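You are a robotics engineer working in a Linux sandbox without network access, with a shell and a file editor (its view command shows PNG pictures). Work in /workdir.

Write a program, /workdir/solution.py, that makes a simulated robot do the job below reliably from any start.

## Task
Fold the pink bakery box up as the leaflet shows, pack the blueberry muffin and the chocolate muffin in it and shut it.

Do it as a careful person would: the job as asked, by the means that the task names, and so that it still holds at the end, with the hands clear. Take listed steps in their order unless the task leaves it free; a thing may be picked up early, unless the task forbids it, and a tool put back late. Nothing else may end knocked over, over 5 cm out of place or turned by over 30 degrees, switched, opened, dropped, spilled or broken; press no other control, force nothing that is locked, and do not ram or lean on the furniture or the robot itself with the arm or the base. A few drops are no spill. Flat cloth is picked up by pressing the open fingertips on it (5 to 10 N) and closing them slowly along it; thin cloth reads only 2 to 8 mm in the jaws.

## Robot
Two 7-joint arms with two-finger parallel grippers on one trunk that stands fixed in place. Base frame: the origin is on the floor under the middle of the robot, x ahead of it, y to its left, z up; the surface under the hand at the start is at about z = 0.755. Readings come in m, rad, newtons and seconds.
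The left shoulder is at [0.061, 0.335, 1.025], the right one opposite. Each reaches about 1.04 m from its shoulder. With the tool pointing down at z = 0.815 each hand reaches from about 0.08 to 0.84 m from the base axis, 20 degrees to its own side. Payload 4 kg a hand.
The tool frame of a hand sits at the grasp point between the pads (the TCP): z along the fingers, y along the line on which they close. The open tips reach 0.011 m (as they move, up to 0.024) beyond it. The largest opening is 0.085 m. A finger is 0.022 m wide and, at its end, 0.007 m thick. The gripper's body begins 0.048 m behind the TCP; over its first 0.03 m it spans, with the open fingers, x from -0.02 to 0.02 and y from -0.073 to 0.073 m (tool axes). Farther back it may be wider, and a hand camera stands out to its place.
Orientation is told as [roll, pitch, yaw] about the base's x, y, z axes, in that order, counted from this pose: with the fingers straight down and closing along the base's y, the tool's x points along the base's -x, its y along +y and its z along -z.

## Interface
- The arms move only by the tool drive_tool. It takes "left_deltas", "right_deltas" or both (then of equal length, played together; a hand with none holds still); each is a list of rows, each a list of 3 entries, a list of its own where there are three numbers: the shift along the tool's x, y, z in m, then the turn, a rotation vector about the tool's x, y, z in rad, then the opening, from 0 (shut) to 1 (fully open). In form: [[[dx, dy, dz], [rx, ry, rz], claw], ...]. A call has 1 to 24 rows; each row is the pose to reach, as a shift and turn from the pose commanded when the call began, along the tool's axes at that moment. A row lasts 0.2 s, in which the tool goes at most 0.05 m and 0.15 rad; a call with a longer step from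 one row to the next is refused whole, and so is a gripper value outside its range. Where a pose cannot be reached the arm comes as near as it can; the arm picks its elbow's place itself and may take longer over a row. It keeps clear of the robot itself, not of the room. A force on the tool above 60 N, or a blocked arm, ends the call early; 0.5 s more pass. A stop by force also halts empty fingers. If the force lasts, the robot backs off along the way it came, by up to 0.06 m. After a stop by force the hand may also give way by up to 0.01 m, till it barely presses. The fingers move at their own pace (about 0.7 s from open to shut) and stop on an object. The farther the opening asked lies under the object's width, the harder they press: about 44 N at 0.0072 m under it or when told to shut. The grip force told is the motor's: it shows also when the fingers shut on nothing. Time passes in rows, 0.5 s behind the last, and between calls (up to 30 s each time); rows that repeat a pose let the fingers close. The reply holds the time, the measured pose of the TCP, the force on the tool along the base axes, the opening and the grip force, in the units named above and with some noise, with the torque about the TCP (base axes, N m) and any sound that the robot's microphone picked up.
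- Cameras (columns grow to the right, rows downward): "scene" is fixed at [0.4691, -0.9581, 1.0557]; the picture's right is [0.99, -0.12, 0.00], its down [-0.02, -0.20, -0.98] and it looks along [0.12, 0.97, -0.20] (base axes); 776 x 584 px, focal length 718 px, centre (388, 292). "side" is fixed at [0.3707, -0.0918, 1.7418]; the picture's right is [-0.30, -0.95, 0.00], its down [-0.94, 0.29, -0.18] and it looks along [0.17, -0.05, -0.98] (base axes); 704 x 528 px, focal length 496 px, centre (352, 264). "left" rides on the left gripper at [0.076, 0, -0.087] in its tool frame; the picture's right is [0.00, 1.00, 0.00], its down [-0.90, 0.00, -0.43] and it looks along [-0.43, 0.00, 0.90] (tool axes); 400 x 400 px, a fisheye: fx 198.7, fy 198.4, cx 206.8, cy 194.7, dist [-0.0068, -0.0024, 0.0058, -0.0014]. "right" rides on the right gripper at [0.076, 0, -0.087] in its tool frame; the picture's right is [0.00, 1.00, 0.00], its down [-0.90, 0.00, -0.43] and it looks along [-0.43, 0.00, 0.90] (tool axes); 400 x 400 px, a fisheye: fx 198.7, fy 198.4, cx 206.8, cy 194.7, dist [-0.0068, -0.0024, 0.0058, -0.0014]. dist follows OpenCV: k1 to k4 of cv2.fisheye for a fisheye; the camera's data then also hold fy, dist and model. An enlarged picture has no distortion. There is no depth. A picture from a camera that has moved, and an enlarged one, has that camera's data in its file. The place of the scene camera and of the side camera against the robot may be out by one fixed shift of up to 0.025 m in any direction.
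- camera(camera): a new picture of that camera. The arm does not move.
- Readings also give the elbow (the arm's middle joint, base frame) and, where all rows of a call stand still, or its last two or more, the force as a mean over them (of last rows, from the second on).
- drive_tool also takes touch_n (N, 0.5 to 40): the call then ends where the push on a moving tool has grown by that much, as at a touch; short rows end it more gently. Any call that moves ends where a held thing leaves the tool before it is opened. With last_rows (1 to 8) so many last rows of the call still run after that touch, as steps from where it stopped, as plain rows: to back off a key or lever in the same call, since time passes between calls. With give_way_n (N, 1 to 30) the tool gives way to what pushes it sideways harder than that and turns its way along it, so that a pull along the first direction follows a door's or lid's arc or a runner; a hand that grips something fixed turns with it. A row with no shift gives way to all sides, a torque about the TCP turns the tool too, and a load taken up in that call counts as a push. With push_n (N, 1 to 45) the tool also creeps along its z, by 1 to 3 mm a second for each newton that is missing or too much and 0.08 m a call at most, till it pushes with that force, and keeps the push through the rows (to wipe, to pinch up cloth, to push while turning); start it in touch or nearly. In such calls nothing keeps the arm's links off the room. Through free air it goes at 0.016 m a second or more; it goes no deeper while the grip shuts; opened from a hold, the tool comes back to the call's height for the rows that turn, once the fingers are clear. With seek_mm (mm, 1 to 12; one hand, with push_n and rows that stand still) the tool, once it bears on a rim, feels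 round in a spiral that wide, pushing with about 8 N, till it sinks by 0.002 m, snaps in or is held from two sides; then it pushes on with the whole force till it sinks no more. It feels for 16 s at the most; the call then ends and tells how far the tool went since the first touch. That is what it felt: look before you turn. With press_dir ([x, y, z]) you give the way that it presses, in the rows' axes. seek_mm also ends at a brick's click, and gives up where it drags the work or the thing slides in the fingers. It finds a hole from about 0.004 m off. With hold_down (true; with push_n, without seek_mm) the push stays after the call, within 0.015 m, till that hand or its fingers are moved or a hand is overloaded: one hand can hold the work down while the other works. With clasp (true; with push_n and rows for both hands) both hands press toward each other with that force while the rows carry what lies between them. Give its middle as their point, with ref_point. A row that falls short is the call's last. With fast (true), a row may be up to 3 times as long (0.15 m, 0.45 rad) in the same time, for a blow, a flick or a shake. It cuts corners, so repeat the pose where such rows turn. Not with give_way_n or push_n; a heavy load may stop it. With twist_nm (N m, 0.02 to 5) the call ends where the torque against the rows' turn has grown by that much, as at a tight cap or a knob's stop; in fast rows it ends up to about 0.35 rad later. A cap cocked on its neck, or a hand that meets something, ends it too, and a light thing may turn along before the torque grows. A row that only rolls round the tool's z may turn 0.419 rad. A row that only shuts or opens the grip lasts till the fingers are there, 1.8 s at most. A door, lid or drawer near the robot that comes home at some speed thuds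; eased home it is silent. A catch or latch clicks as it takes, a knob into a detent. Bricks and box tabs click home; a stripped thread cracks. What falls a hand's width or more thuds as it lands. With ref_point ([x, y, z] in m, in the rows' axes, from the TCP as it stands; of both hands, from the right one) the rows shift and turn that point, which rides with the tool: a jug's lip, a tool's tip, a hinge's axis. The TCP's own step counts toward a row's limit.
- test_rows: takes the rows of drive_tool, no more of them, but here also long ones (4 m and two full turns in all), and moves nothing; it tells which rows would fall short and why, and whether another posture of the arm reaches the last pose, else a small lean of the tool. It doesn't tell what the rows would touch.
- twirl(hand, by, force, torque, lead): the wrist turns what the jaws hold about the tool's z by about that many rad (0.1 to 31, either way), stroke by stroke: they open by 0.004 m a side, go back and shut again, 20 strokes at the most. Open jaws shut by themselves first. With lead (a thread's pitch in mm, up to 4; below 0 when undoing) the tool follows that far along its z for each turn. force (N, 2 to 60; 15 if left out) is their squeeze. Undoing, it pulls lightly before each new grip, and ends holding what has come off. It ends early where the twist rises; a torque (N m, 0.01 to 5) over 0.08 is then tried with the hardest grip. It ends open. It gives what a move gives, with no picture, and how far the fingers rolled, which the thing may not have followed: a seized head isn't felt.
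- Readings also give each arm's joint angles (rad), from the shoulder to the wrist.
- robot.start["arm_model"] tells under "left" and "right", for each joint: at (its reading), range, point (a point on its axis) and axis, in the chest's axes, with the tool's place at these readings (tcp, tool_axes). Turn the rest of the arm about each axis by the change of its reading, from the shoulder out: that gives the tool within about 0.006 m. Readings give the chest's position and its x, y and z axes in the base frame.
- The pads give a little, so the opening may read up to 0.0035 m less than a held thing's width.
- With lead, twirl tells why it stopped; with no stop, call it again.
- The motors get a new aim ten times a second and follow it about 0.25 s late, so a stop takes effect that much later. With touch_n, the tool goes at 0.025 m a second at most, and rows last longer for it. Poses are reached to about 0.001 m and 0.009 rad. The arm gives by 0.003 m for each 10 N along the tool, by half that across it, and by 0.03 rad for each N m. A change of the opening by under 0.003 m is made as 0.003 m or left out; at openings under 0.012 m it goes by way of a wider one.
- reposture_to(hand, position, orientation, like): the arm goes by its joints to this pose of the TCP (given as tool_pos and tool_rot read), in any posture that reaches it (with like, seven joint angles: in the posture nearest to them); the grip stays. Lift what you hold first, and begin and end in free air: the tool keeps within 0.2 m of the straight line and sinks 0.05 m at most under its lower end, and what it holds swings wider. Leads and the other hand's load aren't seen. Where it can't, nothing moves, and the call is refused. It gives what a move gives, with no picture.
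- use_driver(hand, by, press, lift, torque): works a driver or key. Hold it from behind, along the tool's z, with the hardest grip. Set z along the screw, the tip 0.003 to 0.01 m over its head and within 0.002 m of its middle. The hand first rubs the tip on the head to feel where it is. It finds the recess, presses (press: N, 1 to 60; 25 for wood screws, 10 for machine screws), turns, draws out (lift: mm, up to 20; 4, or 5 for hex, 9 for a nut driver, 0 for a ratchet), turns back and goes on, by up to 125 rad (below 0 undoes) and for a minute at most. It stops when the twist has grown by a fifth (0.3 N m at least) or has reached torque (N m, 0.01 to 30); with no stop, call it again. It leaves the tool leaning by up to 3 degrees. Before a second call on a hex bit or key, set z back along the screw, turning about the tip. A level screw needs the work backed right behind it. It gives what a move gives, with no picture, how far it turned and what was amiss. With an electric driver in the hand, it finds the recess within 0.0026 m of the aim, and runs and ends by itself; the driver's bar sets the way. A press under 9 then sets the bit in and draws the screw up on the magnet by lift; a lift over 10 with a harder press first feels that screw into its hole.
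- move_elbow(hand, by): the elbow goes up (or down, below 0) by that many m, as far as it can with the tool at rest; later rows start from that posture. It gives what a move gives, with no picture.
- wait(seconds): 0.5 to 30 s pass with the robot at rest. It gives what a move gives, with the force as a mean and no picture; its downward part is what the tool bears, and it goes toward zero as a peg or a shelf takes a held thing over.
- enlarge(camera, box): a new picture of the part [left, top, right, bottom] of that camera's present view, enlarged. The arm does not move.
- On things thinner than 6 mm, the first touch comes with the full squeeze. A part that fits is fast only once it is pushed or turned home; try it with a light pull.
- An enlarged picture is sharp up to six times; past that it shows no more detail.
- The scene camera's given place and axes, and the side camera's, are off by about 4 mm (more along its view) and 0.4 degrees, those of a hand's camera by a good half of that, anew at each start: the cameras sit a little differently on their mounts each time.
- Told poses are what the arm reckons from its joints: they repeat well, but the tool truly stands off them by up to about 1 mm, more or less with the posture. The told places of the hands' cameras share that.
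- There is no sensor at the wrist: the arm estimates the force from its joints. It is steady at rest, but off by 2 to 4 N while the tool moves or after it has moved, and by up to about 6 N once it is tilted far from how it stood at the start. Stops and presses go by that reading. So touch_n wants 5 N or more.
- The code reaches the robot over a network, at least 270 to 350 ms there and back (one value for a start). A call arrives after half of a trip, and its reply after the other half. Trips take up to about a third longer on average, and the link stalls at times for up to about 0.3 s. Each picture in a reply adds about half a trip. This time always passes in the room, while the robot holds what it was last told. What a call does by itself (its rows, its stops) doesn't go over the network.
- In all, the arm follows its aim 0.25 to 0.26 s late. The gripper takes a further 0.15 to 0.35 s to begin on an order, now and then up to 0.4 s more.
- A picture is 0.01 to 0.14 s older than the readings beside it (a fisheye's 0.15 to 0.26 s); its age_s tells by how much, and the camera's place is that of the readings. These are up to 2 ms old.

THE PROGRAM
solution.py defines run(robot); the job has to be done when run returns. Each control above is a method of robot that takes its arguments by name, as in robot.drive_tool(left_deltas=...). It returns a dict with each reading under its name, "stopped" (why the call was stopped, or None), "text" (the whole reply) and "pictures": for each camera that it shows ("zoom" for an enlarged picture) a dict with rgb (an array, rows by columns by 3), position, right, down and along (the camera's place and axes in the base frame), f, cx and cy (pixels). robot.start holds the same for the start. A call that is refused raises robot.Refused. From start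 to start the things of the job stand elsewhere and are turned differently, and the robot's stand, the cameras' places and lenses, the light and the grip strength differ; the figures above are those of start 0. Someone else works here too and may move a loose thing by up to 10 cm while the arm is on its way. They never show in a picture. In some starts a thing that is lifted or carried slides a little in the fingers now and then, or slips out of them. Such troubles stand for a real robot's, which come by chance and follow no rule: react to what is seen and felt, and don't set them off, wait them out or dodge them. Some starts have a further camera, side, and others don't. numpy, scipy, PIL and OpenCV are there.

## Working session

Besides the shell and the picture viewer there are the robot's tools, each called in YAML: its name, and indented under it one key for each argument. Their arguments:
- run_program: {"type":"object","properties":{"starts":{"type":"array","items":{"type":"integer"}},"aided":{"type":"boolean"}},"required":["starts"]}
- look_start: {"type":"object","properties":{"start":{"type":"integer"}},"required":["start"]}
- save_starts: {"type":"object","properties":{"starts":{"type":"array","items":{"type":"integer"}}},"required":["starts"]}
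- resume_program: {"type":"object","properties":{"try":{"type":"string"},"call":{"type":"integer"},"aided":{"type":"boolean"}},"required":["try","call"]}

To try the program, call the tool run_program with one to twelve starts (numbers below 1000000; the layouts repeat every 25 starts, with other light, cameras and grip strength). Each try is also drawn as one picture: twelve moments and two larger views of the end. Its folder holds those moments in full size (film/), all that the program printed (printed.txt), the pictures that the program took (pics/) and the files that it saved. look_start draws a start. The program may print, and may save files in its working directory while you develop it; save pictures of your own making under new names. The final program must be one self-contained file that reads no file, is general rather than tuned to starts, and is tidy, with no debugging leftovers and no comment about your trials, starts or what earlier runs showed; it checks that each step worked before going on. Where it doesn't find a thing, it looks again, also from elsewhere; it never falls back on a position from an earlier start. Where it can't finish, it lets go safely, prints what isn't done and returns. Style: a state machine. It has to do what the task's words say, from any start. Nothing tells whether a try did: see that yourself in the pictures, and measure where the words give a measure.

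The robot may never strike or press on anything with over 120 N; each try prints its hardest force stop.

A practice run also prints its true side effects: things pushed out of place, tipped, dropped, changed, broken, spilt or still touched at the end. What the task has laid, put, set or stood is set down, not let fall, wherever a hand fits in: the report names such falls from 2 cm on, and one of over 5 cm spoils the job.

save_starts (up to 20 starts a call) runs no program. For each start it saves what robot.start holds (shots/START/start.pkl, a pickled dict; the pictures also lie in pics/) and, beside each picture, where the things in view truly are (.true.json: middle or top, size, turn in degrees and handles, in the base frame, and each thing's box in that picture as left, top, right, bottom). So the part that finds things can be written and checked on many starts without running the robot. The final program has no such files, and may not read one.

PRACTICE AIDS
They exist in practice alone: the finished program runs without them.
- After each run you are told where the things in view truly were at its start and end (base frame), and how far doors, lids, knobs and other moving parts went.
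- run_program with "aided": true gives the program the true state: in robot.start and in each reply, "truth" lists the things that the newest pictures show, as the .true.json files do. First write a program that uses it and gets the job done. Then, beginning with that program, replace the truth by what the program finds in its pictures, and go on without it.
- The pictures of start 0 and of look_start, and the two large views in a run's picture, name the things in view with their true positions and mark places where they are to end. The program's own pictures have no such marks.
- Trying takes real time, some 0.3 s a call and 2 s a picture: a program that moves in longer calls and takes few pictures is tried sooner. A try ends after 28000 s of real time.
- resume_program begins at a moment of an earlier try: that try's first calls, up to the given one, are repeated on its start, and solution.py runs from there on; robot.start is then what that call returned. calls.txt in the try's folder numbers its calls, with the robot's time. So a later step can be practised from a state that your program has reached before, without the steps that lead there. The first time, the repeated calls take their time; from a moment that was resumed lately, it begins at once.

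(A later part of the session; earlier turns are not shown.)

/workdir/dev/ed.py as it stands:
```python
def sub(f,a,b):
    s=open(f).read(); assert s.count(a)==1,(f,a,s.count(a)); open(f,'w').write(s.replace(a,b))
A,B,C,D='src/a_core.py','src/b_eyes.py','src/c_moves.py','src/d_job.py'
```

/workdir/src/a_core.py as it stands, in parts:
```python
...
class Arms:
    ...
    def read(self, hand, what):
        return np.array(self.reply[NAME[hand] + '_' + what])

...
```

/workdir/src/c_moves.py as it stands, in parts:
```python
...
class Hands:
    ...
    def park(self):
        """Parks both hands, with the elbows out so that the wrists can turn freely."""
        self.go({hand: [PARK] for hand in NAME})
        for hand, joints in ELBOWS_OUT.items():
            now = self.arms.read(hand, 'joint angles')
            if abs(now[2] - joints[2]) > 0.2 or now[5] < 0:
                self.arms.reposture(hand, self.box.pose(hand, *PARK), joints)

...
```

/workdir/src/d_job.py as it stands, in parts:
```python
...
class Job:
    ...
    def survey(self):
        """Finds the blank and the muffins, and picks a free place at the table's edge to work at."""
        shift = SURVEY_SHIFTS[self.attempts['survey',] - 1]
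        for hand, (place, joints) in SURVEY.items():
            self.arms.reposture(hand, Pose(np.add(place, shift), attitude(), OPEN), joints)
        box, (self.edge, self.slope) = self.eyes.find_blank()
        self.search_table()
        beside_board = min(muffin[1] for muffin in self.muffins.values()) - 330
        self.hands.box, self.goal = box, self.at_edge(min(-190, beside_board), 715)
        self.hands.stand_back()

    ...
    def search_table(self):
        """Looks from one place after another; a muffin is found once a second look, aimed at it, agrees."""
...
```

resume_program:
  try: "063_start54"
  call: 110
  aided: true

```text
start 54: the program ran to its end; ended at 714 s after 181 calls; force stops 0; side effects: none; picture: runs/064_start54/film.png
truly, at the start (base frame, m): pink bakery box middle [0.472, -0.221, 0.756], turned -149.0 degrees; blueberry muffin middle [0.47, 0.112, 0.787], turned 81.0 degrees; pink bakery box inside top [0.474, -0.224, 0.757], turned -149.0 degrees; chocolate muffin middle [0.569, 0.097, 0.787], turned 121.0 degrees; pink bakery box back wall middle [0.51, -0.285, 0.756], turned to -0.0 degrees (shut 90.0, open 0.0); pink bakery box right back ear middle [0.429, -0.33, 0.756], turned to 0.0 degrees (shut 90.0, open 0.0); pink bakery box right outer wall middle [0.379, -0.275, 0.756], turned to -0.0 degrees (shut 90.0, open 0.0); pink bakery box lid middle [0.547, -0.348, 0.756], turned to -0.0 degrees (shut 90.0, open 0.0); pink bakery box front wall middle [0.434, -0.157, 0.756], turned to 0.0 degrees (shut 90.0, open 0.0); pink bakery box left back ear middle [0.588, -0.237, 0.756], turned to 0.0 degrees (shut 90.0, open 0.0); pink bakery box right wall top middle [0.351, -0.292, 0.756],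 turned to -0.0 degrees (shut 90.0, open 0.0); pink bakery box right lid wing middle [0.469, -0.394, 0.756], turned to 0.0 degrees (shut 90.0, open 0.0); pink bakery box right front ear middle [0.355, -0.205, 0.756], turned to -0.0 degrees (shut 90.0, open 0.0); pink bakery box left outer wall middle [0.564, -0.167, 0.756], turned to -0.0 degrees (shut 90.0, open 0.0); pink bakery box left lid wing middle [0.624, -0.302, 0.756], turned to 0.0 degrees (shut 90.0, open 0.0); pink bakery box right inner wall middle [0.323, -0.309, 0.756], turned to -0.0 degrees (shut 90.0, open 0.0)
truly, at the end (base frame, m): pink bakery box middle [0.415, -0.233, 0.756], turned -87.0 degrees; blueberry muffin middle [0.43, -0.261, 0.777], turned 21.0 degrees; pink bakery box inside top [0.419, -0.233, 0.757], turned -87.0 degrees; chocolate muffin middle [0.427, -0.203, 0.777], turned 59.0 degrees; pink bakery box left wall top middle [0.412, -0.159, 0.818], turned to 88.2 degrees (shut 90.0, open 0.0); pink bakery box right wall top middle [0.418, -0.307, 0.818], turned to 88.8 degrees (shut 90.0, open 0.0); pink bakery box left outer wall middle [0.411, -0.157, 0.787], turned to 89.6 degrees (shut 90.0, open 0.0); pink bakery box right outer wall middle [0.419, -0.309, 0.787], turned to 89.6 degrees (shut 90.0, open 0.0); pink bakery box right front ear middle [0.393, -0.308, 0.785], turned to 89.3 degrees (shut 90.0, open 0.0); pink bakery box left front ear middle [0.386, -0.161, 0.785], turned to 89.3 degrees (shut 90.0, open 0.0); pink bakery box left inner wall middle [0.412, -0.162, 0.788], turned to 91.1 degrees (shut 90.0, open 0.0); pink bakery box left lid wing middle [0.413, -0.168, 0.793], turned to 95.6 degrees (shut 90.0, open 0.0); pink bakery box right inner wall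 middle [0.418, -0.304, 0.788], turned to 90.5 degrees (shut 90.0, open 0.0); pink bakery box left back ear middle [0.436, -0.158, 0.785], turned to 89.4 degrees (shut 90.0, open 0.0); pink bakery box right back ear middle [0.443, -0.306, 0.785], turned to 89.4 degrees (shut 90.0, open 0.0); muffin board middle [0.52, 0.104, 0.761], turned -99.0 degrees
truly, parts that move: pink bakery box back wall turns from 90 (shut) to 0 (open) degrees: -0 at the start, -0 to 145.9 on the way, 91.2 at the end; pink bakery box right back ear turns from 90 (shut) to 0 (open) degrees: 0 at the start, -17.9 to 154.1 on the way, 89.4 at the end; pink bakery box right outer wall turns from 90 (shut) to 0 (open) degrees: -0 at the start, -0 to 90.4 on the way, 89.6 at the end; pink bakery box lid turns from 90 (shut) to 0 (open) degrees: -0 at the start, -0.9 to 91.5 on the way, 91.5 at the end; pink bakery box front wall turns from 90 (shut) to 0 (open) degrees: 0 at the start, 0 to 151.7 on the way, 89.2 at the end; pink bakery box left back ear turns from 90 (shut) to 0 (open) degrees: 0 at the start, -17.9 to 153.4 on the way, 89.4 at the end; pink bakery box right wall top turns from 90 (shut) to 0 (open) degrees: -0 at the start, -0 to 88.9 on the way, 88.8 at the end; pink bakery box right lid wing turns from 90 (shut) to 0 (open) degrees: 0 at the start, -0.2 to 165.1 on the way, 97.2 at the end
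njected stop while carrying
[177] t=466 pack blueberry muffin [ 416.8 -231.8  -90.5] [-0.4  0. ] ag=0.98  (0s)
        err [-0.2 -0.2  0.5] 
     179 blue 0.00 [ 364.8 -283.8  756.6]
     179 choc 0.08 [ 364.8 -213.8  756.6]
     181 blue 0.00 [ 390.8 -267.8  756.6]
     181 choc 0.07 [ 364.8 -184.8  756.6]
     186 blue [470.9 114.  767. ] <- 0.76 [470.9 115. ] 0.74 [470.9 114. ] 0.73 [470.9 112. ] 0.70 [470.9 113. ]
[189] t=482 seek [ 416.8 -232.1  -90.6] [ 0.2 -0. ] ag=0.98  (0s)
        err [ 0.1 -0.2  0.4] 
     191 blue 0.70 [471.9 114.  767. ]
     193 blue [471.9 113.  767. ] <- 0.70 [471.9 114. ] 0.73 [471.9 113. ] 0.64 [468.9 112. ] 0.67 [470.9 114. ]
[204] t=513 pack blueberry muffin [ 417.7 -231.7  -90.8] [-0.4  0.9] ag=0.99  (0s)
        err [-0.3 -0.3  0.2] 
     206 blue 0.98 [ 430.7 -260.7  756.6]
     206 choc 0.12 [ 399.7 -273.7  756.6]
[210] t=521 seek [ 417.5 -231.6  -90.7] [-0.  -0.2] ag=0.98  (0s)
        err [-0.4 -0.5  0.3] 
     212 choc 0.10 [621.9 197.  767. ]
pack: the muffin is no longer there
[216] t=532 pack chocolate muffin [ 417.5 -232.3  -90.6] [0.7 0.1] ag=0.98  (0s)
        err [ 0.3 -0.4  0.4] 
     218 blue 0.98 [ 431.5 -261.3  756.6]
     218 choc 0.12 [ 400.5 -274.3  756.6]
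     220 blue 0.98 [ 430.5 -260.3  756.6]
     220 choc 0.11 [ 398.5 -273.3  756.6]
     225 choc [569.9  98.  767. ] <- 0.81 [567.9  99. ] 0.87 [569.9  98. ] 0.83 [572.9  95. ] 0.90 [569.9  97. ]
[228] t=549 seek [ 417.8 -232.2  -90.7] [-0.1  0.3] ag=0.98  (0s)
        err [ 0.2 -0.2  0.3] 
     230 choc 0.87 [570.9  98.  767. ]
     232 choc [570.9  98.  767. ] <- 0.87 [570.9  98. ] 0.93 [570.9  98. ] 0.89 [567.9  94. ] 0.91 [567.9  99. ]
[243] t=578 pack chocolate muffin [ 417.1 -231.5  -90.8] [-0.7 -0.7] ag=0.98 bac=62 (0s)
        err [-0.5 -0.9  0.2] 
     245 blue 0.98 [ 432.1 -260.5  756.6]
     245 choc 0.73 [ 433.1 -203.5  756.6]
[249] t=586 seek [ 417.1 -232.2  -90.6] [0.7 0. ] ag=0.99  (0s)
        err [ 0.2 -0.9  0.4] 
[268] t=643 fold_far_flaps [ 413.4 -233.5  -89.3] [0.5 4.1] ag=0.99 bac=88 lid=2 tuc=67 lw=95 (3s)
        err [-0.5 -0.6 -0.3] 
[278] t=677 fold_near_wing [ 413.8 -235.1  -88.9] [1.7 0.4] ag=1.00 tuc=67 rw=98 (2s)
        err [ 1.1 -0.2  0.1] 
[289] t=708 shut [ 414.1 -233.1  -86.9] [-2.   0.3] ag=0.99 fro=90 bac=88 lid=87 tuc=87 (3s)
        err [ 0.1 -0.9  0.1] 
done
[291] end [-0.1  0.9] -87.0 lbe=89 lfe=89 li=91 lo=90 lt=88 lw=96 rbe=89 rfe=89 ri=90 ro=90 rt=89 rw=97 F [-1.2 -0.2 -0.5] [ 1.  -1.4 -2.1] gap 0.0 0.0
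```

```bash
cd /workdir; grep -v -E '^ +(err|[0-9]+ )' runs/064_start54/log.txt | head -8 | cut -c1-220; python3 - <<'E'
exec(open('dev/ed.py').read())
sub(D,"""        self.search_table()
        self.hands.park()
""","""        self.search_table()
        self.hands.park()
        del self.attempts['seek',]
""")
E
./mk.sh src/a_core.py src/b_eyes.py src/c_moves.py src/d_job.py dev/logged.py
```

```text
[113] t=349 look_again [ 416.3 -232.4  -90.8] [ 0.3 -1.2] ag=0.99 flo=2 fro=90 bac=65 lid=2 tuc=-1 lfe=89 lbe=89 lw=0 lo=89 lt=89 li=89 rfe=89 rbe=89 rw=2 ro=89 rt=89 ri=89 (12s)
[116] t=364 look_again [ 416.3 -232.4  -90.5] [ 0.1 -0.1] ag=0.98  (0s)
pack: the muffin is no longer there
[122] t=374 pack blueberry muffin [ 416.5 -232.   -90.6] [-0.4  0.2] ag=0.99  (0s)
   reposture 128 left [-0.337, 0.962, -1.234, 2.066, 0.883, 0.258, 0.288]
[135] t=395 seek [ 417.  -232.2  -90.5] [0.1 0.5] ag=0.99  (0s)
pack: the muffin is not between the fingers
[148] t=419 pack blueberry muffin [ 416.7 -232.5  -90.5] [ 0.3 -0.3] ag=0.98  (0s)
```

run_program:
  starts: [53,55,56,58,61,62,64,66,67,69,71,74]

```text
start 53: the program ran to its end; ended at 543 s after 198 calls; force stops 0; side effects: none; picture: runs/065_start53/film.png
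truly, at the start (base frame, m): pink bakery box middle [0.557, -0.212, 0.756], turned -96.0 degrees; blueberry muffin middle [0.543, 0.16, 0.787], turned 55.0 degrees; pink bakery box inside top [0.561, -0.213, 0.757], turned -96.0 degrees; chocolate muffin middle [0.625, 0.103, 0.787], turned 95.0 degrees; pink bakery box right front ear middle [0.475, -0.296, 0.756], turned to -0.0 degrees (shut 90.0, open 0.0); pink bakery box right outer wall middle [0.545, -0.319, 0.756], turned to -0.0 degrees (shut 90.0, open 0.0); pink bakery box front wall middle [0.483, -0.205, 0.756], turned to 0.0 degrees (shut 90.0, open 0.0); pink bakery box right wall top middle [0.542, -0.352, 0.756], turned to -0.0 degrees (shut 90.0, open 0.0); pink bakery box right inner wall middle [0.538, -0.384, 0.756], turned to -0.0 degrees (shut 90.0, open 0.0); pink bakery box right back ear middle [0.619, -0.312, 0.756], turned to 0.0 degrees (shut 90.0, open 0.0); muffin board middle [0.584, 0.132, 0.761], turned -125.0 degrees; pink bakery box left front ear middle [0.494, -0.113, 0.756], turned to -0.0 degrees (shut 90.0, open 0.0); pink bakery box back wall middle [0.631, -0.22, 0.756], turned to -0.0 degrees (shut 90.0, open 0.0); pink bakery box left outer wall middle [0.568, -0.106, 0.756], turned to -0.0 degrees (shut 90.0, open 0.0); pink bakery box right lid wing middle [0.694, -0.318, 0.756], turned to 0.0 degrees (shut 90.0, open 0.0); pink bakery box left back ear middle [0.638, -0.128, 0.756], turned to 0.0 degrees (shut 90.0, open 0.0)
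truly, at the end (base frame, m): pink bakery box middle [0.464, -0.226, 0.756], turned -88.0 degrees; blueberry muffin middle [0.479, -0.195, 0.777], turned -13.0 degrees; pink bakery box inside top [0.468, -0.225, 0.757], turned -88.0 degrees; chocolate muffin middle [0.48, -0.253, 0.777], turned 30.0 degrees; pink bakery box left wall top middle [0.461, -0.152, 0.818], turned to 87.2 degrees (shut 90.0, open 0.0); pink bakery box right wall top middle [0.468, -0.299, 0.818], turned to 88.9 degrees (shut 90.0, open 0.0); pink bakery box left outer wall middle [0.461, -0.15, 0.787], turned to 89.6 degrees (shut 90.0, open 0.0); pink bakery box right outer wall middle [0.468, -0.302, 0.787], turned to 89.6 degrees (shut 90.0, open 0.0); pink bakery box right front ear middle [0.443, -0.3, 0.785], turned to 89.3 degrees (shut 90.0, open 0.0); pink bakery box left front ear middle [0.436, -0.153, 0.785], turned to 89.3 degrees (shut 90.0, open 0.0); pink bakery box left inner wall middle [0.461, -0.155, 0.788], turned to 92.2 degrees (shut 90.0, open 0.0); pink bakery box left lid wing middle [0.463, -0.16, 0.793], turned to 95.4 degrees (shut 90.0, open 0.0); pink bakery box right inner wall middle [0.468, -0.296, 0.788], turned to 90.4 degrees (shut 90.0, open 0.0); pink bakery box right lid wing middle [0.468, -0.289, 0.794], turned to 99.9 degrees (shut 90.0, open 0.0); pink bakery box left back ear middle [0.486, -0.151, 0.785], turned to 89.4 degrees (shut 90.0, open 0.0); pink bakery box right back ear middle [0.492, -0.298, 0.785], turned to 89.4 degrees (shut 90.0, open 0.0)
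truly, parts that move: pink bakery box right front ear turns from 90 (shut) to 0 (open) degrees: -0 at the start, -29.8 to 154.3 on the way, 89.3 at the end; pink bakery box right outer wall turns from 90 (shut) to 0 (open) degrees: -0 at the start, -0 to 90.4 on the way, 89.6 at the end; pink bakery box front wall turns from 90 (shut) to 0 (open) degrees: 0 at the start, 0 to 150.9 on the way, 89.3 at the end; pink bakery box right wall top turns from 90 (shut) to 0 (open) degrees: -0 at the start, -0 to 89 on the way, 88.9 at the end; pink bakery box right inner wall turns from 90 (shut) to 0 (open) degrees: -0 at the start, -0 to 108 on the way, 90.4 at the end; pink bakery box right back ear turns from 90 (shut) to 0 (open) degrees: 0 at the start, -17.4 to 153.1 on the way, 89.4 at the end; pink bakery box left front ear turns from 90 (shut) to 0 (open) degrees: -0 at the start, -29.8 to 150.7 on the way, 89.3 at the end; pink bakery box back wall turns from 90 (shut) to 0 (open) degrees: -0 at the start, -0 to 145.7 on the way, 90.7 at the end
done

start 55: the program ran to its end; ended at 519 s after 193 calls; force stops 0; side effects: none; picture: runs/065_start55/film.png
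truly, at the start (base frame, m): pink bakery box middle [0.549, -0.154, 0.756], turned -65.0 degrees; blueberry muffin middle [0.592, 0.144, 0.787], turned 159.0 degrees; pink bakery box inside top [0.552, -0.153, 0.757], turned -65.0 degrees; chocolate muffin middle [0.627, 0.238, 0.787], turned -161.0 degrees; pink bakery box front wall middle [0.482, -0.186, 0.756], turned to 0.0 degrees (shut 90.0, open 0.0); pink bakery box right front ear middle [0.522, -0.269, 0.756], turned to -0.0 degrees (shut 90.0, open 0.0); pink bakery box right outer wall middle [0.594, -0.251, 0.756], turned to -0.0 degrees (shut 90.0, open 0.0); pink bakery box right wall top middle [0.608, -0.281, 0.756], turned to -0.0 degrees (shut 90.0, open 0.0); pink bakery box left front ear middle [0.444, -0.102, 0.756], turned to -0.0 degrees (shut 90.0, open 0.0); pink bakery box right inner wall middle [0.622, -0.311, 0.756], turned to -0.0 degrees (shut 90.0, open 0.0); pink bakery box back wall middle [0.616, -0.123, 0.756], turned to -0.0 degrees (shut 90.0, open 0.0); pink bakery box right back ear middle [0.653, -0.207, 0.756], turned to 0.0 degrees (shut 90.0, open 0.0); pink bakery box left outer wall middle [0.503, -0.058, 0.756], turned to -0.0 degrees (shut 90.0, open 0.0); pink bakery box left wall top middle [0.489, -0.027, 0.756], turned to -0.0 degrees (shut 90.0, open 0.0); pink bakery box left back ear middle [0.575, -0.04, 0.756], turned to 0.0 degrees (shut 90.0, open 0.0); pink bakery box left inner wall middle [0.475, 0.002, 0.756], turned to -0.0 degrees (shut 90.0, open 0.0)
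truly, at the end (base frame, m): pink bakery box middle [0.469, -0.191, 0.756], turned -89.0 degrees; blueberry muffin middle [0.485, -0.219, 0.777], turned 91.0 degrees; pink bakery box inside top [0.473, -0.191, 0.757], turned -89.0 degrees; chocolate muffin middle [0.483, -0.161, 0.777], turned 117.0 degrees; pink bakery box right wall top middle [0.47, -0.265, 0.818], turned to 88.3 degrees (shut 90.0, open 0.0); pink bakery box left wall top middle [0.467, -0.117, 0.818], turned to 88.0 degrees (shut 90.0, open 0.0); pink bakery box right outer wall middle [0.47, -0.267, 0.787], turned to 89.6 degrees (shut 90.0, open 0.0); pink bakery box left outer wall middle [0.467, -0.115, 0.787], turned to 89.6 degrees (shut 90.0, open 0.0); pink bakery box right front ear middle [0.445, -0.265, 0.785], turned to 89.3 degrees (shut 90.0, open 0.0); pink bakery box left front ear middle [0.442, -0.118, 0.785], turned to 89.3 degrees (shut 90.0, open 0.0); pink bakery box right inner wall middle [0.47, -0.262, 0.788], turned to 91.1 degrees (shut 90.0, open 0.0); pink bakery box left inner wall middle [0.467, -0.12, 0.788], turned to 91.3 degrees (shut 90.0, open 0.0); pink bakery box right lid wing middle [0.471, -0.255, 0.793], turned to 98.2 degrees (shut 90.0, open 0.0); pink bakery box left lid wing middle [0.469, -0.126, 0.793], turned to 96.0 degrees (shut 90.0, open 0.0); pink bakery box left back ear middle [0.491, -0.117, 0.785], turned to 89.4 degrees (shut 90.0, open 0.0); pink bakery box right back ear middle [0.495, -0.264, 0.785], turned to 89.4 degrees (shut 90.0, open 0.0)
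truly, parts that move: pink bakery box front wall turns from 90 (shut) to 0 (open) degrees: 0 at the start, 0 to 151.2 on the way, 89.2 at the end; pink bakery box right front ear turns from 90 (shut) to 0 (open) degrees: -0 at the start, -31.2 to 155.9 on the way, 89.3 at the end; pink bakery box right outer wall turns from 90 (shut) to 0 (open) degrees: -0 at the start, -0 to 90.4 on the way, 89.6 at the end; pink bakery box right wall top turns from 90 (shut) to 0 (open) degrees: -0 at the start, -0 to 88.3 on the way, 88.3 at the end; pink bakery box left front ear turns from 90 (shut) to 0 (open) degrees: -0 at the start, -31.2 to 153.6 on the way, 89.3 at the end; pink bakery box right inner wall turns from 90 (shut) to 0 (open) degrees: -0 at the start, -0 to 105 on the way, 91.1 at the end; pink bakery box back wall turns from 90 (shut) to 0 (open) degrees: -0 at the start, -0 to 146.7 on the way, 91.2 at the end; pink bakery box right back ear turns from 90 (shut) to 0 (open) degrees: 0 at the start, -20.2 to 154.5 on the way, 89.4 at the end
done

start 56: the program ran to its end; ended at 525 s after 193 calls; force stops 0; side effects: none; picture: runs/065_start56/film.png
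truly, at the start (base frame, m): pink bakery box middle [0.509, -0.109, 0.756], turned -111.0 degrees; blueberry muffin middle [0.686, 0.186, 0.787], turned -102.0 degrees; pink bakery box inside top [0.513, -0.111, 0.757], turned -111.0 degrees; chocolate muffin middle [0.588, 0.206, 0.787], turned -62.0 degrees; pink bakery box right wall top middle [0.459, -0.24, 0.756], turned to -0.0 degrees (shut 90.0, open 0.0); pink bakery box right outer wall middle [0.471, -0.209, 0.756], turned to -0.0 degrees (shut 90.0, open 0.0); pink bakery box right inner wall middle [0.447, -0.27, 0.756], turned to -0.0 degrees (shut 90.0, open 0.0); pink bakery box right back ear middle [0.544, -0.221, 0.756], turned to 0.0 degrees (shut 90.0, open 0.0); muffin board middle [0.637, 0.196, 0.761], turned 78.0 degrees; pink bakery box right front ear middle [0.408, -0.169, 0.756], turned to -0.0 degrees (shut 90.0, open 0.0); pink bakery box right lid wing middle [0.614, -0.247, 0.756], turned to 0.0 degrees (shut 90.0, open 0.0); pink bakery box left inner wall middle [0.572, 0.052, 0.756], turned to -0.0 degrees (shut 90.0, open 0.0); pink bakery box back wall middle [0.579, -0.136, 0.756], turned to -0.0 degrees (shut 90.0, open 0.0); pink bakery box front wall middle [0.44, -0.082, 0.756], turned to 0.0 degrees (shut 90.0, open 0.0); pink bakery box left wall top middle [0.56, 0.021, 0.756], turned to -0.0 degrees (shut 90.0, open 0.0); pink bakery box lid middle [0.647, -0.163, 0.756], turned to -0.0 degrees (shut 90.0, open 0.0)
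truly, at the end (base frame, m): pink bakery box middle [0.464, -0.186, 0.756], turned -90.0 degrees; blueberry muffin middle [0.48, -0.156, 0.777], turned -179.0 degrees; pink bakery box inside top [0.468, -0.186, 0.757], turned -90.0 degrees; chocolate muffin middle [0.479, -0.213, 0.777], turned -138.0 degrees; pink bakery box right wall top middle [0.464, -0.26, 0.818], turned to 89.3 degrees (shut 90.0, open 0.0); pink bakery box left wall top middle [0.465, -0.113, 0.818], turned to 87.7 degrees (shut 90.0, open 0.0); pink bakery box right outer wall middle [0.464, -0.262, 0.787], turned to 89.6 degrees (shut 90.0, open 0.0); pink bakery box left outer wall middle [0.465, -0.11, 0.787], turned to 89.6 degrees (shut 90.0, open 0.0); pink bakery box right front ear middle [0.439, -0.26, 0.785], turned to 89.3 degrees (shut 90.0, open 0.0); pink bakery box left front ear middle [0.44, -0.113, 0.785], turned to 89.3 degrees (shut 90.0, open 0.0); pink bakery box right inner wall middle [0.464, -0.257, 0.788], turned to 90.0 degrees (shut 90.0, open 0.0); pink bakery box left inner wall middle [0.465, -0.116, 0.788], turned to 91.6 degrees (shut 90.0, open 0.0); pink bakery box left lid wing middle [0.466, -0.121, 0.793], turned to 95.7 degrees (shut 90.0, open 0.0); pink bakery box left back ear middle [0.489, -0.113, 0.785], turned to 89.4 degrees (shut 90.0, open 0.0); pink bakery box lid middle [0.464, -0.186, 0.816], turned to 91.5 degrees (shut 90.0, open 0.0); pink bakery box front wall middle [0.42, -0.186, 0.787], turned to 89.2 degrees (shut 90.0, open 0.0)
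truly, parts that move: pink bakery box right wall top turns from 90 (shut) to 0 (open) degrees: -0 at the start, -0 to 89.4 on the way, 89.3 at the end; pink bakery box right outer wall turns from 90 (shut) to 0 (open) degrees: -0 at the start, -0 to 90.4 on the way, 89.6 at the end; pink bakery box right inner wall turns from 90 (shut) to 0 (open) degrees: -0 at the start, -0 to 107.7 on the way, 90 at the end; pink bakery box right back ear turns from 90 (shut) to 0 (open) degrees: 0 at the start, -19.6 to 154.6 on the way, 89.4 at the end; pink bakery box right front ear turns from 90 (shut) to 0 (open) degrees: -0 at the start, -31.6 to 153.2 on the way, 89.3 at the end; pink bakery box right lid wing turns from 90 (shut) to 0 (open) degrees: 0 at the start, -0.3 to 162.8 on the way, 96.1 at the end; pink bakery box left inner wall turns from 90 (shut) to 0 (open) degrees: -0 at the start, -0 to 98.1 on the way, 91.6 at the end; pink bakery box back wall turns from 90 (shut) to 0 (open) degrees: -0 at the start, -0 to 146.5 on the way, 91.2 at the end
done

start 58: the program ran to its end; ended at 565 s after 200 calls; force stops 0; side effects: none; picture: runs/065_start58/film.png
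truly, at the start (base frame, m): pink bakery box middle [0.499, -0.185, 0.756], turned -68.0 degrees; blueberry muffin middle [0.564, 0.231, 0.787], turned 43.0 degrees; pink bakery box inside top [0.503, -0.184, 0.757], turned -68.0 degrees; chocolate muffin middle [0.633, 0.158, 0.787], turned 83.0 degrees; pink bakery box right wall top middle [0.551, -0.315, 0.756], turned to -0.0 degrees (shut 90.0, open 0.0); pink bakery box right outer wall middle [0.539, -0.284, 0.756], turned to -0.0 degrees (shut 90.0, open 0.0); pink bakery box right inner wall middle [0.564, -0.346, 0.756], turned to -0.0 degrees (shut 90.0, open 0.0); pink bakery box right back ear middle [0.601, -0.244, 0.756], turned to 0.0 degrees (shut 90.0, open 0.0); pink bakery box right front ear middle [0.466, -0.298, 0.756], turned to -0.0 degrees (shut 90.0, open 0.0); pink bakery box back wall middle [0.568, -0.157, 0.756], turned to -0.0 degrees (shut 90.0, open 0.0); pink bakery box front wall middle [0.43, -0.213, 0.756], turned to 0.0 degrees (shut 90.0, open 0.0); pink bakery box right lid wing middle [0.67, -0.214, 0.756], turned to 0.0 degrees (shut 90.0, open 0.0); muffin board middle [0.599, 0.194, 0.761], turned -137.0 degrees; pink bakery box lid middle [0.636, -0.13, 0.756], turned to -0.0 degrees (shut 90.0, open 0.0); pink bakery box left back ear middle [0.532, -0.073, 0.756], turned to 0.0 degrees (shut 90.0, open 0.0); pink bakery box left front ear middle [0.397, -0.127, 0.756], turned to -0.0 degrees (shut 90.0, open 0.0)
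truly, at the end (base frame, m): pink bakery box middle [0.412, -0.19, 0.756], turned -89.0 degrees; blueberry muffin middle [0.426, -0.162, 0.777], turned -34.0 degrees; pink bakery box inside top [0.416, -0.19, 0.757], turned -89.0 degrees; chocolate muffin middle [0.427, -0.218, 0.777], turned 12.0 degrees; pink bakery box left wall top middle [0.411, -0.116, 0.818], turned to 87.8 degrees (shut 90.0, open 0.0); pink bakery box right wall top middle [0.413, -0.264, 0.818], turned to 87.8 degrees (shut 90.0, open 0.0); pink bakery box left outer wall middle [0.41, -0.114, 0.787], turned to 89.6 degrees (shut 90.0, open 0.0); pink bakery box right outer wall middle [0.413, -0.266, 0.787], turned to 89.6 degrees (shut 90.0, open 0.0); pink bakery box right front ear middle [0.388, -0.264, 0.785], turned to 89.3 degrees (shut 90.0, open 0.0); pink bakery box left front ear middle [0.385, -0.117, 0.785], turned to 89.3 degrees (shut 90.0, open 0.0); pink bakery box left inner wall middle [0.411, -0.119, 0.788], turned to 91.5 degrees (shut 90.0, open 0.0); pink bakery box right inner wall middle [0.413, -0.261, 0.788], turned to 91.5 degrees (shut 90.0, open 0.0); pink bakery box left lid wing middle [0.412, -0.125, 0.793], turned to 96.3 degrees (shut 90.0, open 0.0); pink bakery box right lid wing middle [0.414, -0.255, 0.793], turned to 96.1 degrees (shut 90.0, open 0.0); pink bakery box left back ear middle [0.435, -0.116, 0.785], turned to 89.4 degrees (shut 90.0, open 0.0); pink bakery box right back ear middle [0.437, -0.263, 0.785], turned to 89.4 degrees (shut 90.0, open 0.0)
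truly, parts that move: pink bakery box right wall top turns from 90 (shut) to 0 (open) degrees: -0 at the start, -0 to 87.8 on the way, 87.8 at the end; pink bakery box right outer wall turns from 90 (shut) to 0 (open) degrees: -0 at the start, -0 to 90.4 on the way, 89.6 at the end; pink bakery box right inner wall turns from 90 (shut) to 0 (open) degrees: -0 at the start, -0 to 105.6 on the way, 91.5 at the end; pink bakery box right back ear turns from 90 (shut) to 0 (open) degrees: 0 at the start, -19.1 to 153.6 on the way, 89.4 at the end; pink bakery box right front ear turns from 90 (shut) to 0 (open) degrees: -0 at the start, -36.8 to 154.7 on the way, 89.3 at the end; pink bakery box back wall turns from 90 (shut) to 0 (open) degrees: -0 at the start, -0 to 146.3 on the way, 91.2 at the end; pink bakery box front wall turns from 90 (shut) to 0 (open) degrees: 0 at the start, 0 to 152.4 on the way, 89.2 at the end; pink bakery box right lid wing turns from 90 (shut) to 0 (open) degrees: 0 at the start, -0.2 to 163.4 on the way, 96.1 at the end
done

start 61: the program ran to its end; ended at 556 s after 202 calls; force stops 0; side effects: none; picture: runs/065_start61/film.png
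truly, at the start (base frame, m): pink bakery box middle [0.492, -0.184, 0.756], turned -79.0 degrees; blueberry muffin middle [0.472, 0.19, 0.787], turned 81.0 degrees; pink bakery box inside top [0.496, -0.183, 0.757], turned -79.0 degrees; chocolate muffin middle [0.57, 0.174, 0.787], turned 121.0 degrees; muffin board middle [0.521, 0.182, 0.761], turned -99.0 degrees; pink bakery box left inner wall middle [0.459, -0.014, 0.756], turned to -0.0 degrees (shut 90.0, open 0.0); pink bakery box front wall middle [0.42, -0.198, 0.756], turned to 0.0 degrees (shut 90.0, open 0.0); pink bakery box left front ear middle [0.403, -0.107, 0.756], turned to -0.0 degrees (shut 90.0, open 0.0); pink bakery box left wall top middle [0.465, -0.046, 0.756], turned to -0.0 degrees (shut 90.0, open 0.0); pink bakery box right front ear middle [0.439, -0.288, 0.756], turned to -0.0 degrees (shut 90.0, open 0.0); pink bakery box left outer wall middle [0.472, -0.079, 0.756], turned to -0.0 degrees (shut 90.0, open 0.0); pink bakery box left back ear middle [0.546, -0.079, 0.756], turned to 0.0 degrees (shut 90.0, open 0.0); pink bakery box right outer wall middle [0.513, -0.289, 0.756], turned to -0.0 degrees (shut 90.0, open 0.0); pink bakery box back wall middle [0.566, -0.169, 0.756], turned to -0.0 degrees (shut 90.0, open 0.0); pink bakery box left lid wing middle [0.62, -0.066, 0.756], turned to 0.0 degrees (shut 90.0, open 0.0); pink bakery box right wall top middle [0.52, -0.321, 0.756], turned to -0.0 degrees (shut 90.0, open 0.0)
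truly, at the end (base frame, m): pink bakery box middle [0.413, -0.19, 0.756], turned -90.0 degrees; blueberry muffin middle [0.429, -0.22, 0.777], turned 12.0 degrees; pink bakery box inside top [0.417, -0.19, 0.757], turned -90.0 degrees; chocolate muffin middle [0.428, -0.161, 0.777], turned 48.0 degrees; pink bakery box right wall top middle [0.413, -0.264, 0.818], turned to 89.0 degrees (shut 90.0, open 0.0); pink bakery box left wall top middle [0.414, -0.117, 0.818], turned to 87.7 degrees (shut 90.0, open 0.0); pink bakery box right outer wall middle [0.413, -0.266, 0.787], turned to 89.6 degrees (shut 90.0, open 0.0); pink bakery box left outer wall middle [0.414, -0.114, 0.787], turned to 89.6 degrees (shut 90.0, open 0.0); pink bakery box right front ear middle [0.388, -0.264, 0.785], turned to 89.3 degrees (shut 90.0, open 0.0); pink bakery box left front ear middle [0.388, -0.117, 0.785], turned to 89.3 degrees (shut 90.0, open 0.0); pink bakery box right inner wall middle [0.413, -0.261, 0.788], turned to 90.4 degrees (shut 90.0, open 0.0); pink bakery box right lid wing middle [0.414, -0.255, 0.793], turned to 96.9 degrees (shut 90.0, open 0.0); pink bakery box left inner wall middle [0.414, -0.119, 0.788], turned to 91.6 degrees (shut 90.0, open 0.0); pink bakery box left lid wing middle [0.415, -0.125, 0.793], turned to 96.1 degrees (shut 90.0, open 0.0); pink bakery box right back ear middle [0.437, -0.264, 0.785], turned to 89.4 degrees (shut 90.0, open 0.0); pink bakery box left back ear middle [0.438, -0.117, 0.785], turned to 89.4 degrees (shut 90.0, open 0.0)
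truly, parts that move: pink bakery box left inner wall turns from 90 (shut) to 0 (open) degrees: -0 at the start, -0 to 107.2 on the way, 91.6 at the end; pink bakery box front wall turns from 90 (shut) to 0 (open) degrees: 0 at the start, 0 to 151.6 on the way, 89.2 at the end; pink bakery box left front ear turns from 90 (shut) to 0 (open) degrees: -0 at the start, -33.2 to 151.6 on the way, 89.3 at the end; pink bakery box left wall top turns from 90 (shut) to 0 (open) degrees: -0 at the start, -0 to 89.1 on the way, 87.7 at the end; pink bakery box right front ear turns from 90 (shut) to 0 (open) degrees: -0 at the start, -33.2 to 155.7 on the way, 89.3 at the end; pink bakery box left outer wall turns from 90 (shut) to 0 (open) degrees: -0 at the start, -0 to 90.4 on the way, 89.6 at the end; pink bakery box left back ear turns from 90 (shut) to 0 (open) degrees: 0 at the start, -17.4 to 153 on the way, 89.4 at the end; pink bakery box right outer wall turns from 90 (shut) to 0 (open) degrees: -0 at the start, -0 to 90.4 on the way, 89.6 at the end
done

start 62: the program ran to its end; ended at 552 s after 199 calls; force stops 0; side effects: none; picture: runs/065_start62/film.png
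truly, at the start (base frame, m): pink bakery box middle [0.498, -0.123, 0.756], turned -74.0 degrees; blueberry muffin middle [0.558, 0.152, 0.787], turned -133.0 degrees; pink bakery box inside top [0.502, -0.122, 0.757], turned -74.0 degrees; chocolate muffin middle [0.485, 0.22, 0.787], turned -93.0 degrees; pink bakery box right front ear middle [0.453, -0.232, 0.756], turned to -0.0 degrees (shut 90.0, open 0.0); pink bakery box right wall top middle [0.536, -0.258, 0.756], turned to -0.0 degrees (shut 90.0, open 0.0); pink bakery box right outer wall middle [0.527, -0.226, 0.756], turned to -0.0 degrees (shut 90.0, open 0.0); pink bakery box right inner wall middle [0.545, -0.29, 0.756], turned to -0.0 degrees (shut 90.0, open 0.0); muffin board middle [0.521, 0.186, 0.761], turned 47.0 degrees; pink bakery box front wall middle [0.427, -0.144, 0.756], turned to 0.0 degrees (shut 90.0, open 0.0); pink bakery box right back ear middle [0.593, -0.192, 0.756], turned to 0.0 degrees (shut 90.0, open 0.0); pink bakery box back wall middle [0.57, -0.103, 0.756], turned to -0.0 degrees (shut 90.0, open 0.0); pink bakery box right lid wing middle [0.665, -0.17, 0.756], turned to 0.0 degrees (shut 90.0, open 0.0); pink bakery box left front ear middle [0.403, -0.055, 0.756], turned to -0.0 degrees (shut 90.0, open 0.0); pink bakery box left inner wall middle [0.451, 0.043, 0.756], turned to -0.0 degrees (shut 90.0, open 0.0); pink bakery box left outer wall middle [0.469, -0.02, 0.756], turned to -0.0 degrees (shut 90.0, open 0.0)
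truly, at the end (base frame, m): pink bakery box middle [0.414, -0.188, 0.756], turned -89.0 degrees; blueberry muffin middle [0.429, -0.217, 0.777], turned 158.0 degrees; pink bakery box inside top [0.418, -0.188, 0.757], turned -89.0 degrees; chocolate muffin middle [0.428, -0.158, 0.777], turned -165.0 degrees; pink bakery box left wall top middle [0.413, -0.114, 0.818], turned to 87.0 degrees (shut 90.0, open 0.0); pink bakery box right wall top middle [0.415, -0.262, 0.818], turned to 87.9 degrees (shut 90.0, open 0.0); pink bakery box left outer wall middle [0.413, -0.112, 0.787], turned to 89.6 degrees (shut 90.0, open 0.0); pink bakery box right outer wall middle [0.415, -0.264, 0.787], turned to 89.6 degrees (shut 90.0, open 0.0); pink bakery box left front ear middle [0.388, -0.115, 0.785], turned to 89.4 degrees (shut 90.0, open 0.0); pink bakery box right front ear middle [0.39, -0.262, 0.785], turned to 89.4 degrees (shut 90.0, open 0.0); pink bakery box left inner wall middle [0.413, -0.117, 0.788], turned to 92.3 degrees (shut 90.0, open 0.0); pink bakery box left lid wing middle [0.414, -0.123, 0.793], turned to 96.4 degrees (shut 90.0, open 0.0); pink bakery box right inner wall middle [0.415, -0.259, 0.788], turned to 91.4 degrees (shut 90.0, open 0.0); pink bakery box right lid wing middle [0.416, -0.253, 0.793], turned to 97.1 degrees (shut 90.0, open 0.0); pink bakery box left back ear middle [0.437, -0.114, 0.785], turned to 89.4 degrees (shut 90.0, open 0.0); pink bakery box right back ear middle [0.439, -0.261, 0.785], turned to 89.4 degrees (shut 90.0, open 0.0)
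truly, parts that move: pink bakery box right front ear turns from 90 (shut) to 0 (open) degrees: -0 at the start, -39.2 to 155.1 on the way, 89.4 at the end; pink bakery box right wall top turns from 90 (shut) to 0 (open) degrees: -0 at the start, -0 to 87.9 on the way, 87.9 at the end; pink bakery box right outer wall turns from 90 (shut) to 0 (open) degrees: -0 at the start, -0 to 90.4 on the way, 89.6 at the end; pink bakery box right inner wall turns from 90 (shut) to 0 (open) degrees: -0 at the start, -0 to 104.8 on the way, 91.4 at the end; pink bakery box front wall turns from 90 (shut) to 0 (open) degrees: 0 at the start, 0 to 152.9 on the way, 89.2 at the end; pink bakery box right back ear turns from 90 (shut) to 0 (open) degrees: 0 at the start, -17 to 151.8 on the way, 89.4 at the end; pink bakery box back wall turns from 90 (shut) to 0 (open) degrees: -0 at the start, -0 to 145.6 on the way, 91.2 at the end; pink bakery box right lid wing turns from 90 (shut) to 0 (open) degrees: 0 at the start, -0.4 to 165.2 on the way, 97.1 at the end
done

start 64: the program ran to its end; ended at 593 s after 205 calls; force stops 0; side effects: none; picture: runs/065_start64/film.png
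truly, at the start (base frame, m): pink bakery box middle [0.462, -0.096, 0.756], turned -115.0 degrees; blueberry muffin middle [0.572, 0.134, 0.788], turned 176.0 degrees; pink bakery box inside top [0.466, -0.097, 0.757], turned -115.0 degrees; chocolate muffin middle [0.579, 0.234, 0.787], turned -144.0 degrees; muffin board middle [0.576, 0.184, 0.762], turned -4.0 degrees; pink bakery box right outer wall middle [0.417, -0.193, 0.756], turned to 0.0 degrees (shut 90.0, open 0.0); pink bakery box right wall top middle [0.403, -0.223, 0.756], turned to -0.0 degrees (shut 90.0, open 0.0); pink bakery box right inner wall middle [0.389, -0.252, 0.756], turned to -0.0 degrees (shut 90.0, open 0.0); pink bakery box right back ear middle [0.489, -0.21, 0.756], turned to 0.0 degrees (shut 90.0, open 0.0); pink bakery box right front ear middle [0.357, -0.148, 0.756], turned to 0.0 degrees (shut 90.0, open 0.0); pink bakery box back wall middle [0.53, -0.127, 0.756], turned to -0.0 degrees (shut 90.0, open 0.0); pink bakery box front wall middle [0.395, -0.064, 0.756], turned to 0.0 degrees (shut 90.0, open 0.0); pink bakery box right lid wing middle [0.558, -0.24, 0.756], turned to -0.0 degrees (shut 90.0, open 0.0); pink bakery box left inner wall middle [0.535, 0.061, 0.756], turned to -0.1 degrees (shut 90.0, open 0.0); pink bakery box lid middle [0.596, -0.158, 0.756], turned to -0.0 degrees (shut 90.0, open 0.0); pink bakery box left wall top middle [0.521, 0.032, 0.756], turned to -0.1 degrees (shut 90.0, open 0.0)
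truly, at the end (base frame, m): pink bakery box middle [0.413, -0.195, 0.756], turned -89.0 degrees; blueberry muffin middle [0.429, -0.223, 0.777], turned 107.0 degrees; pink bakery box inside top [0.417, -0.195, 0.757], turned -89.0 degrees; chocolate muffin middle [0.428, -0.164, 0.777], turned 136.0 degrees; pink bakery box right wall top middle [0.414, -0.269, 0.818], turned to 90.2 degrees (shut 90.0, open 0.0); pink bakery box left wall top middle [0.412, -0.121, 0.818], turned to 86.8 degrees (shut 90.0, open 0.0); pink bakery box right outer wall middle [0.414, -0.271, 0.787], turned to 89.6 degrees (shut 90.0, open 0.0); pink bakery box right front ear middle [0.388, -0.269, 0.785], turned to 89.4 degrees (shut 90.0, open 0.0); pink bakery box left outer wall middle [0.412, -0.119, 0.787], turned to 89.6 degrees (shut 90.0, open 0.0); pink bakery box left front ear middle [0.387, -0.122, 0.785], turned to 89.3 degrees (shut 90.0, open 0.0); pink bakery box right inner wall middle [0.414, -0.266, 0.788], turned to 89.1 degrees (shut 90.0, open 0.0); pink bakery box left lid wing middle [0.413, -0.129, 0.793], turned to 94.6 degrees (shut 90.0, open 0.0); pink bakery box left inner wall middle [0.412, -0.124, 0.788], turned to 92.6 degrees (shut 90.0, open 0.0); pink bakery box right lid wing middle [0.415, -0.259, 0.794], turned to 100.2 degrees (shut 90.0, open 0.0); pink bakery box right back ear middle [0.438, -0.269, 0.785], turned to 89.4 degrees (shut 90.0, open 0.0); pink bakery box left back ear middle [0.436, -0.121, 0.785], turned to 89.4 degrees (shut 90.0, open 0.0)
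truly, parts that move: pink bakery box right outer wall turns from 90 (shut) to 0 (open) degrees: 0 at the start, 0 to 90.4 on the way, 89.6 at the end; pink bakery box right wall top turns from 90 (shut) to 0 (open) degrees: -0 at the start, -0 to 93.7 on the way, 90.2 at the end; pink bakery box right inner wall turns from 90 (shut) to 0 (open) degrees: -0 at the start, -0 to 106.7 on the way, 89.1 at the end; pink bakery box right back ear turns from 90 (shut) to 0 (open) degrees: 0 at the start, -14.8 to 154.3 on the way, 89.4 at the end; pink bakery box right front ear turns from 90 (shut) to 0 (open) degrees: 0 at the start, -35.9 to 155.9 on the way, 89.4 at the end; pink bakery box back wall turns from 90 (shut) to 0 (open) degrees: -0 at the start, -0 to 145.3 on the way, 91.1 at the end; pink bakery box front wall turns from 90 (shut) to 0 (open) degrees: 0 at the start, 0 to 152.2 on the way, 89.2 at the end; pink bakery box right lid wing turns from 90 (shut) to 0 (open) degrees: -0 at the start, -0.7 to 170 on the way, 100.2 at the end
done

start 66: the program ran to its end; ended at 578 s after 205 calls; force stops 0; side effects: none; picture: runs/065_start66/film.png
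truly, at the start (base frame, m): pink bakery box middle [0.501, -0.112, 0.756], turned -78.0 degrees; blueberry muffin middle [0.53, 0.237, 0.787], turned -38.0 degrees; pink bakery box inside top [0.505, -0.111, 0.757], turned -78.0 degrees; chocolate muffin middle [0.468, 0.158, 0.788], turned 2.0 degrees; pink bakery box right outer wall middle [0.523, -0.216, 0.756], turned to -0.0 degrees (shut 90.0, open 0.0); pink bakery box right wall top middle [0.53, -0.249, 0.756], turned to 0.0 degrees (shut 90.0, open 0.0); pink bakery box right front ear middle [0.449, -0.217, 0.756], turned to -0.0 degrees (shut 90.0, open 0.0); pink bakery box right inner wall middle [0.537, -0.281, 0.756], turned to 0.0 degrees (shut 90.0, open 0.0); pink bakery box right back ear middle [0.591, -0.187, 0.756], turned to 0.0 degrees (shut 90.0, open 0.0); pink bakery box front wall middle [0.429, -0.127, 0.756], turned to -0.0 degrees (shut 90.0, open 0.0); muffin board middle [0.499, 0.197, 0.762], turned 142.0 degrees; pink bakery box back wall middle [0.574, -0.096, 0.756], turned to 0.0 degrees (shut 90.0, open 0.0); pink bakery box right lid wing middle [0.664, -0.169, 0.756], turned to 0.0 degrees (shut 90.0, open 0.0); pink bakery box left inner wall middle [0.465, 0.057, 0.756], turned to -0.1 degrees (shut 90.0, open 0.0); pink bakery box left front ear middle [0.411, -0.037, 0.756], turned to -0.0 degrees (shut 90.0, open 0.0); pink bakery box left wall top middle [0.472, 0.025, 0.756], turned to -0.1 degrees (shut 90.0, open 0.0)
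truly, at the end (base frame, m): pink bakery box middle [0.414, -0.189, 0.756], turned -89.0 degrees; blueberry muffin middle [0.428, -0.16, 0.777], turned -115.0 degrees; pink bakery box inside top [0.418, -0.189, 0.757], turned -89.0 degrees; chocolate muffin middle [0.429, -0.218, 0.777], turned -63.0 degrees; pink bakery box left wall top middle [0.413, -0.115, 0.818], turned to 87.7 degrees (shut 90.0, open 0.0); pink bakery box right wall top middle [0.416, -0.263, 0.818], turned to 88.0 degrees (shut 90.0, open 0.0); pink bakery box left outer wall middle [0.413, -0.113, 0.787], turned to 89.6 degrees (shut 90.0, open 0.0); pink bakery box right outer wall middle [0.416, -0.265, 0.787], turned to 89.6 degrees (shut 90.0, open 0.0); pink bakery box left front ear middle [0.387, -0.116, 0.785], turned to 89.4 degrees (shut 90.0, open 0.0); pink bakery box right front ear middle [0.39, -0.263, 0.785], turned to 89.3 degrees (shut 90.0, open 0.0); pink bakery box left inner wall middle [0.413, -0.118, 0.788], turned to 91.6 degrees (shut 90.0, open 0.0); pink bakery box left lid wing middle [0.414, -0.124, 0.793], turned to 96.0 degrees (shut 90.0, open 0.0); pink bakery box right inner wall middle [0.416, -0.26, 0.788], turned to 91.3 degrees (shut 90.0, open 0.0); pink bakery box right lid wing middle [0.417, -0.254, 0.793], turned to 97.0 degrees (shut 90.0, open 0.0); pink bakery box left back ear middle [0.437, -0.115, 0.785], turned to 89.4 degrees (shut 90.0, open 0.0); pink bakery box right back ear middle [0.44, -0.262, 0.785], turned to 89.4 degrees (shut 90.0, open 0.0)
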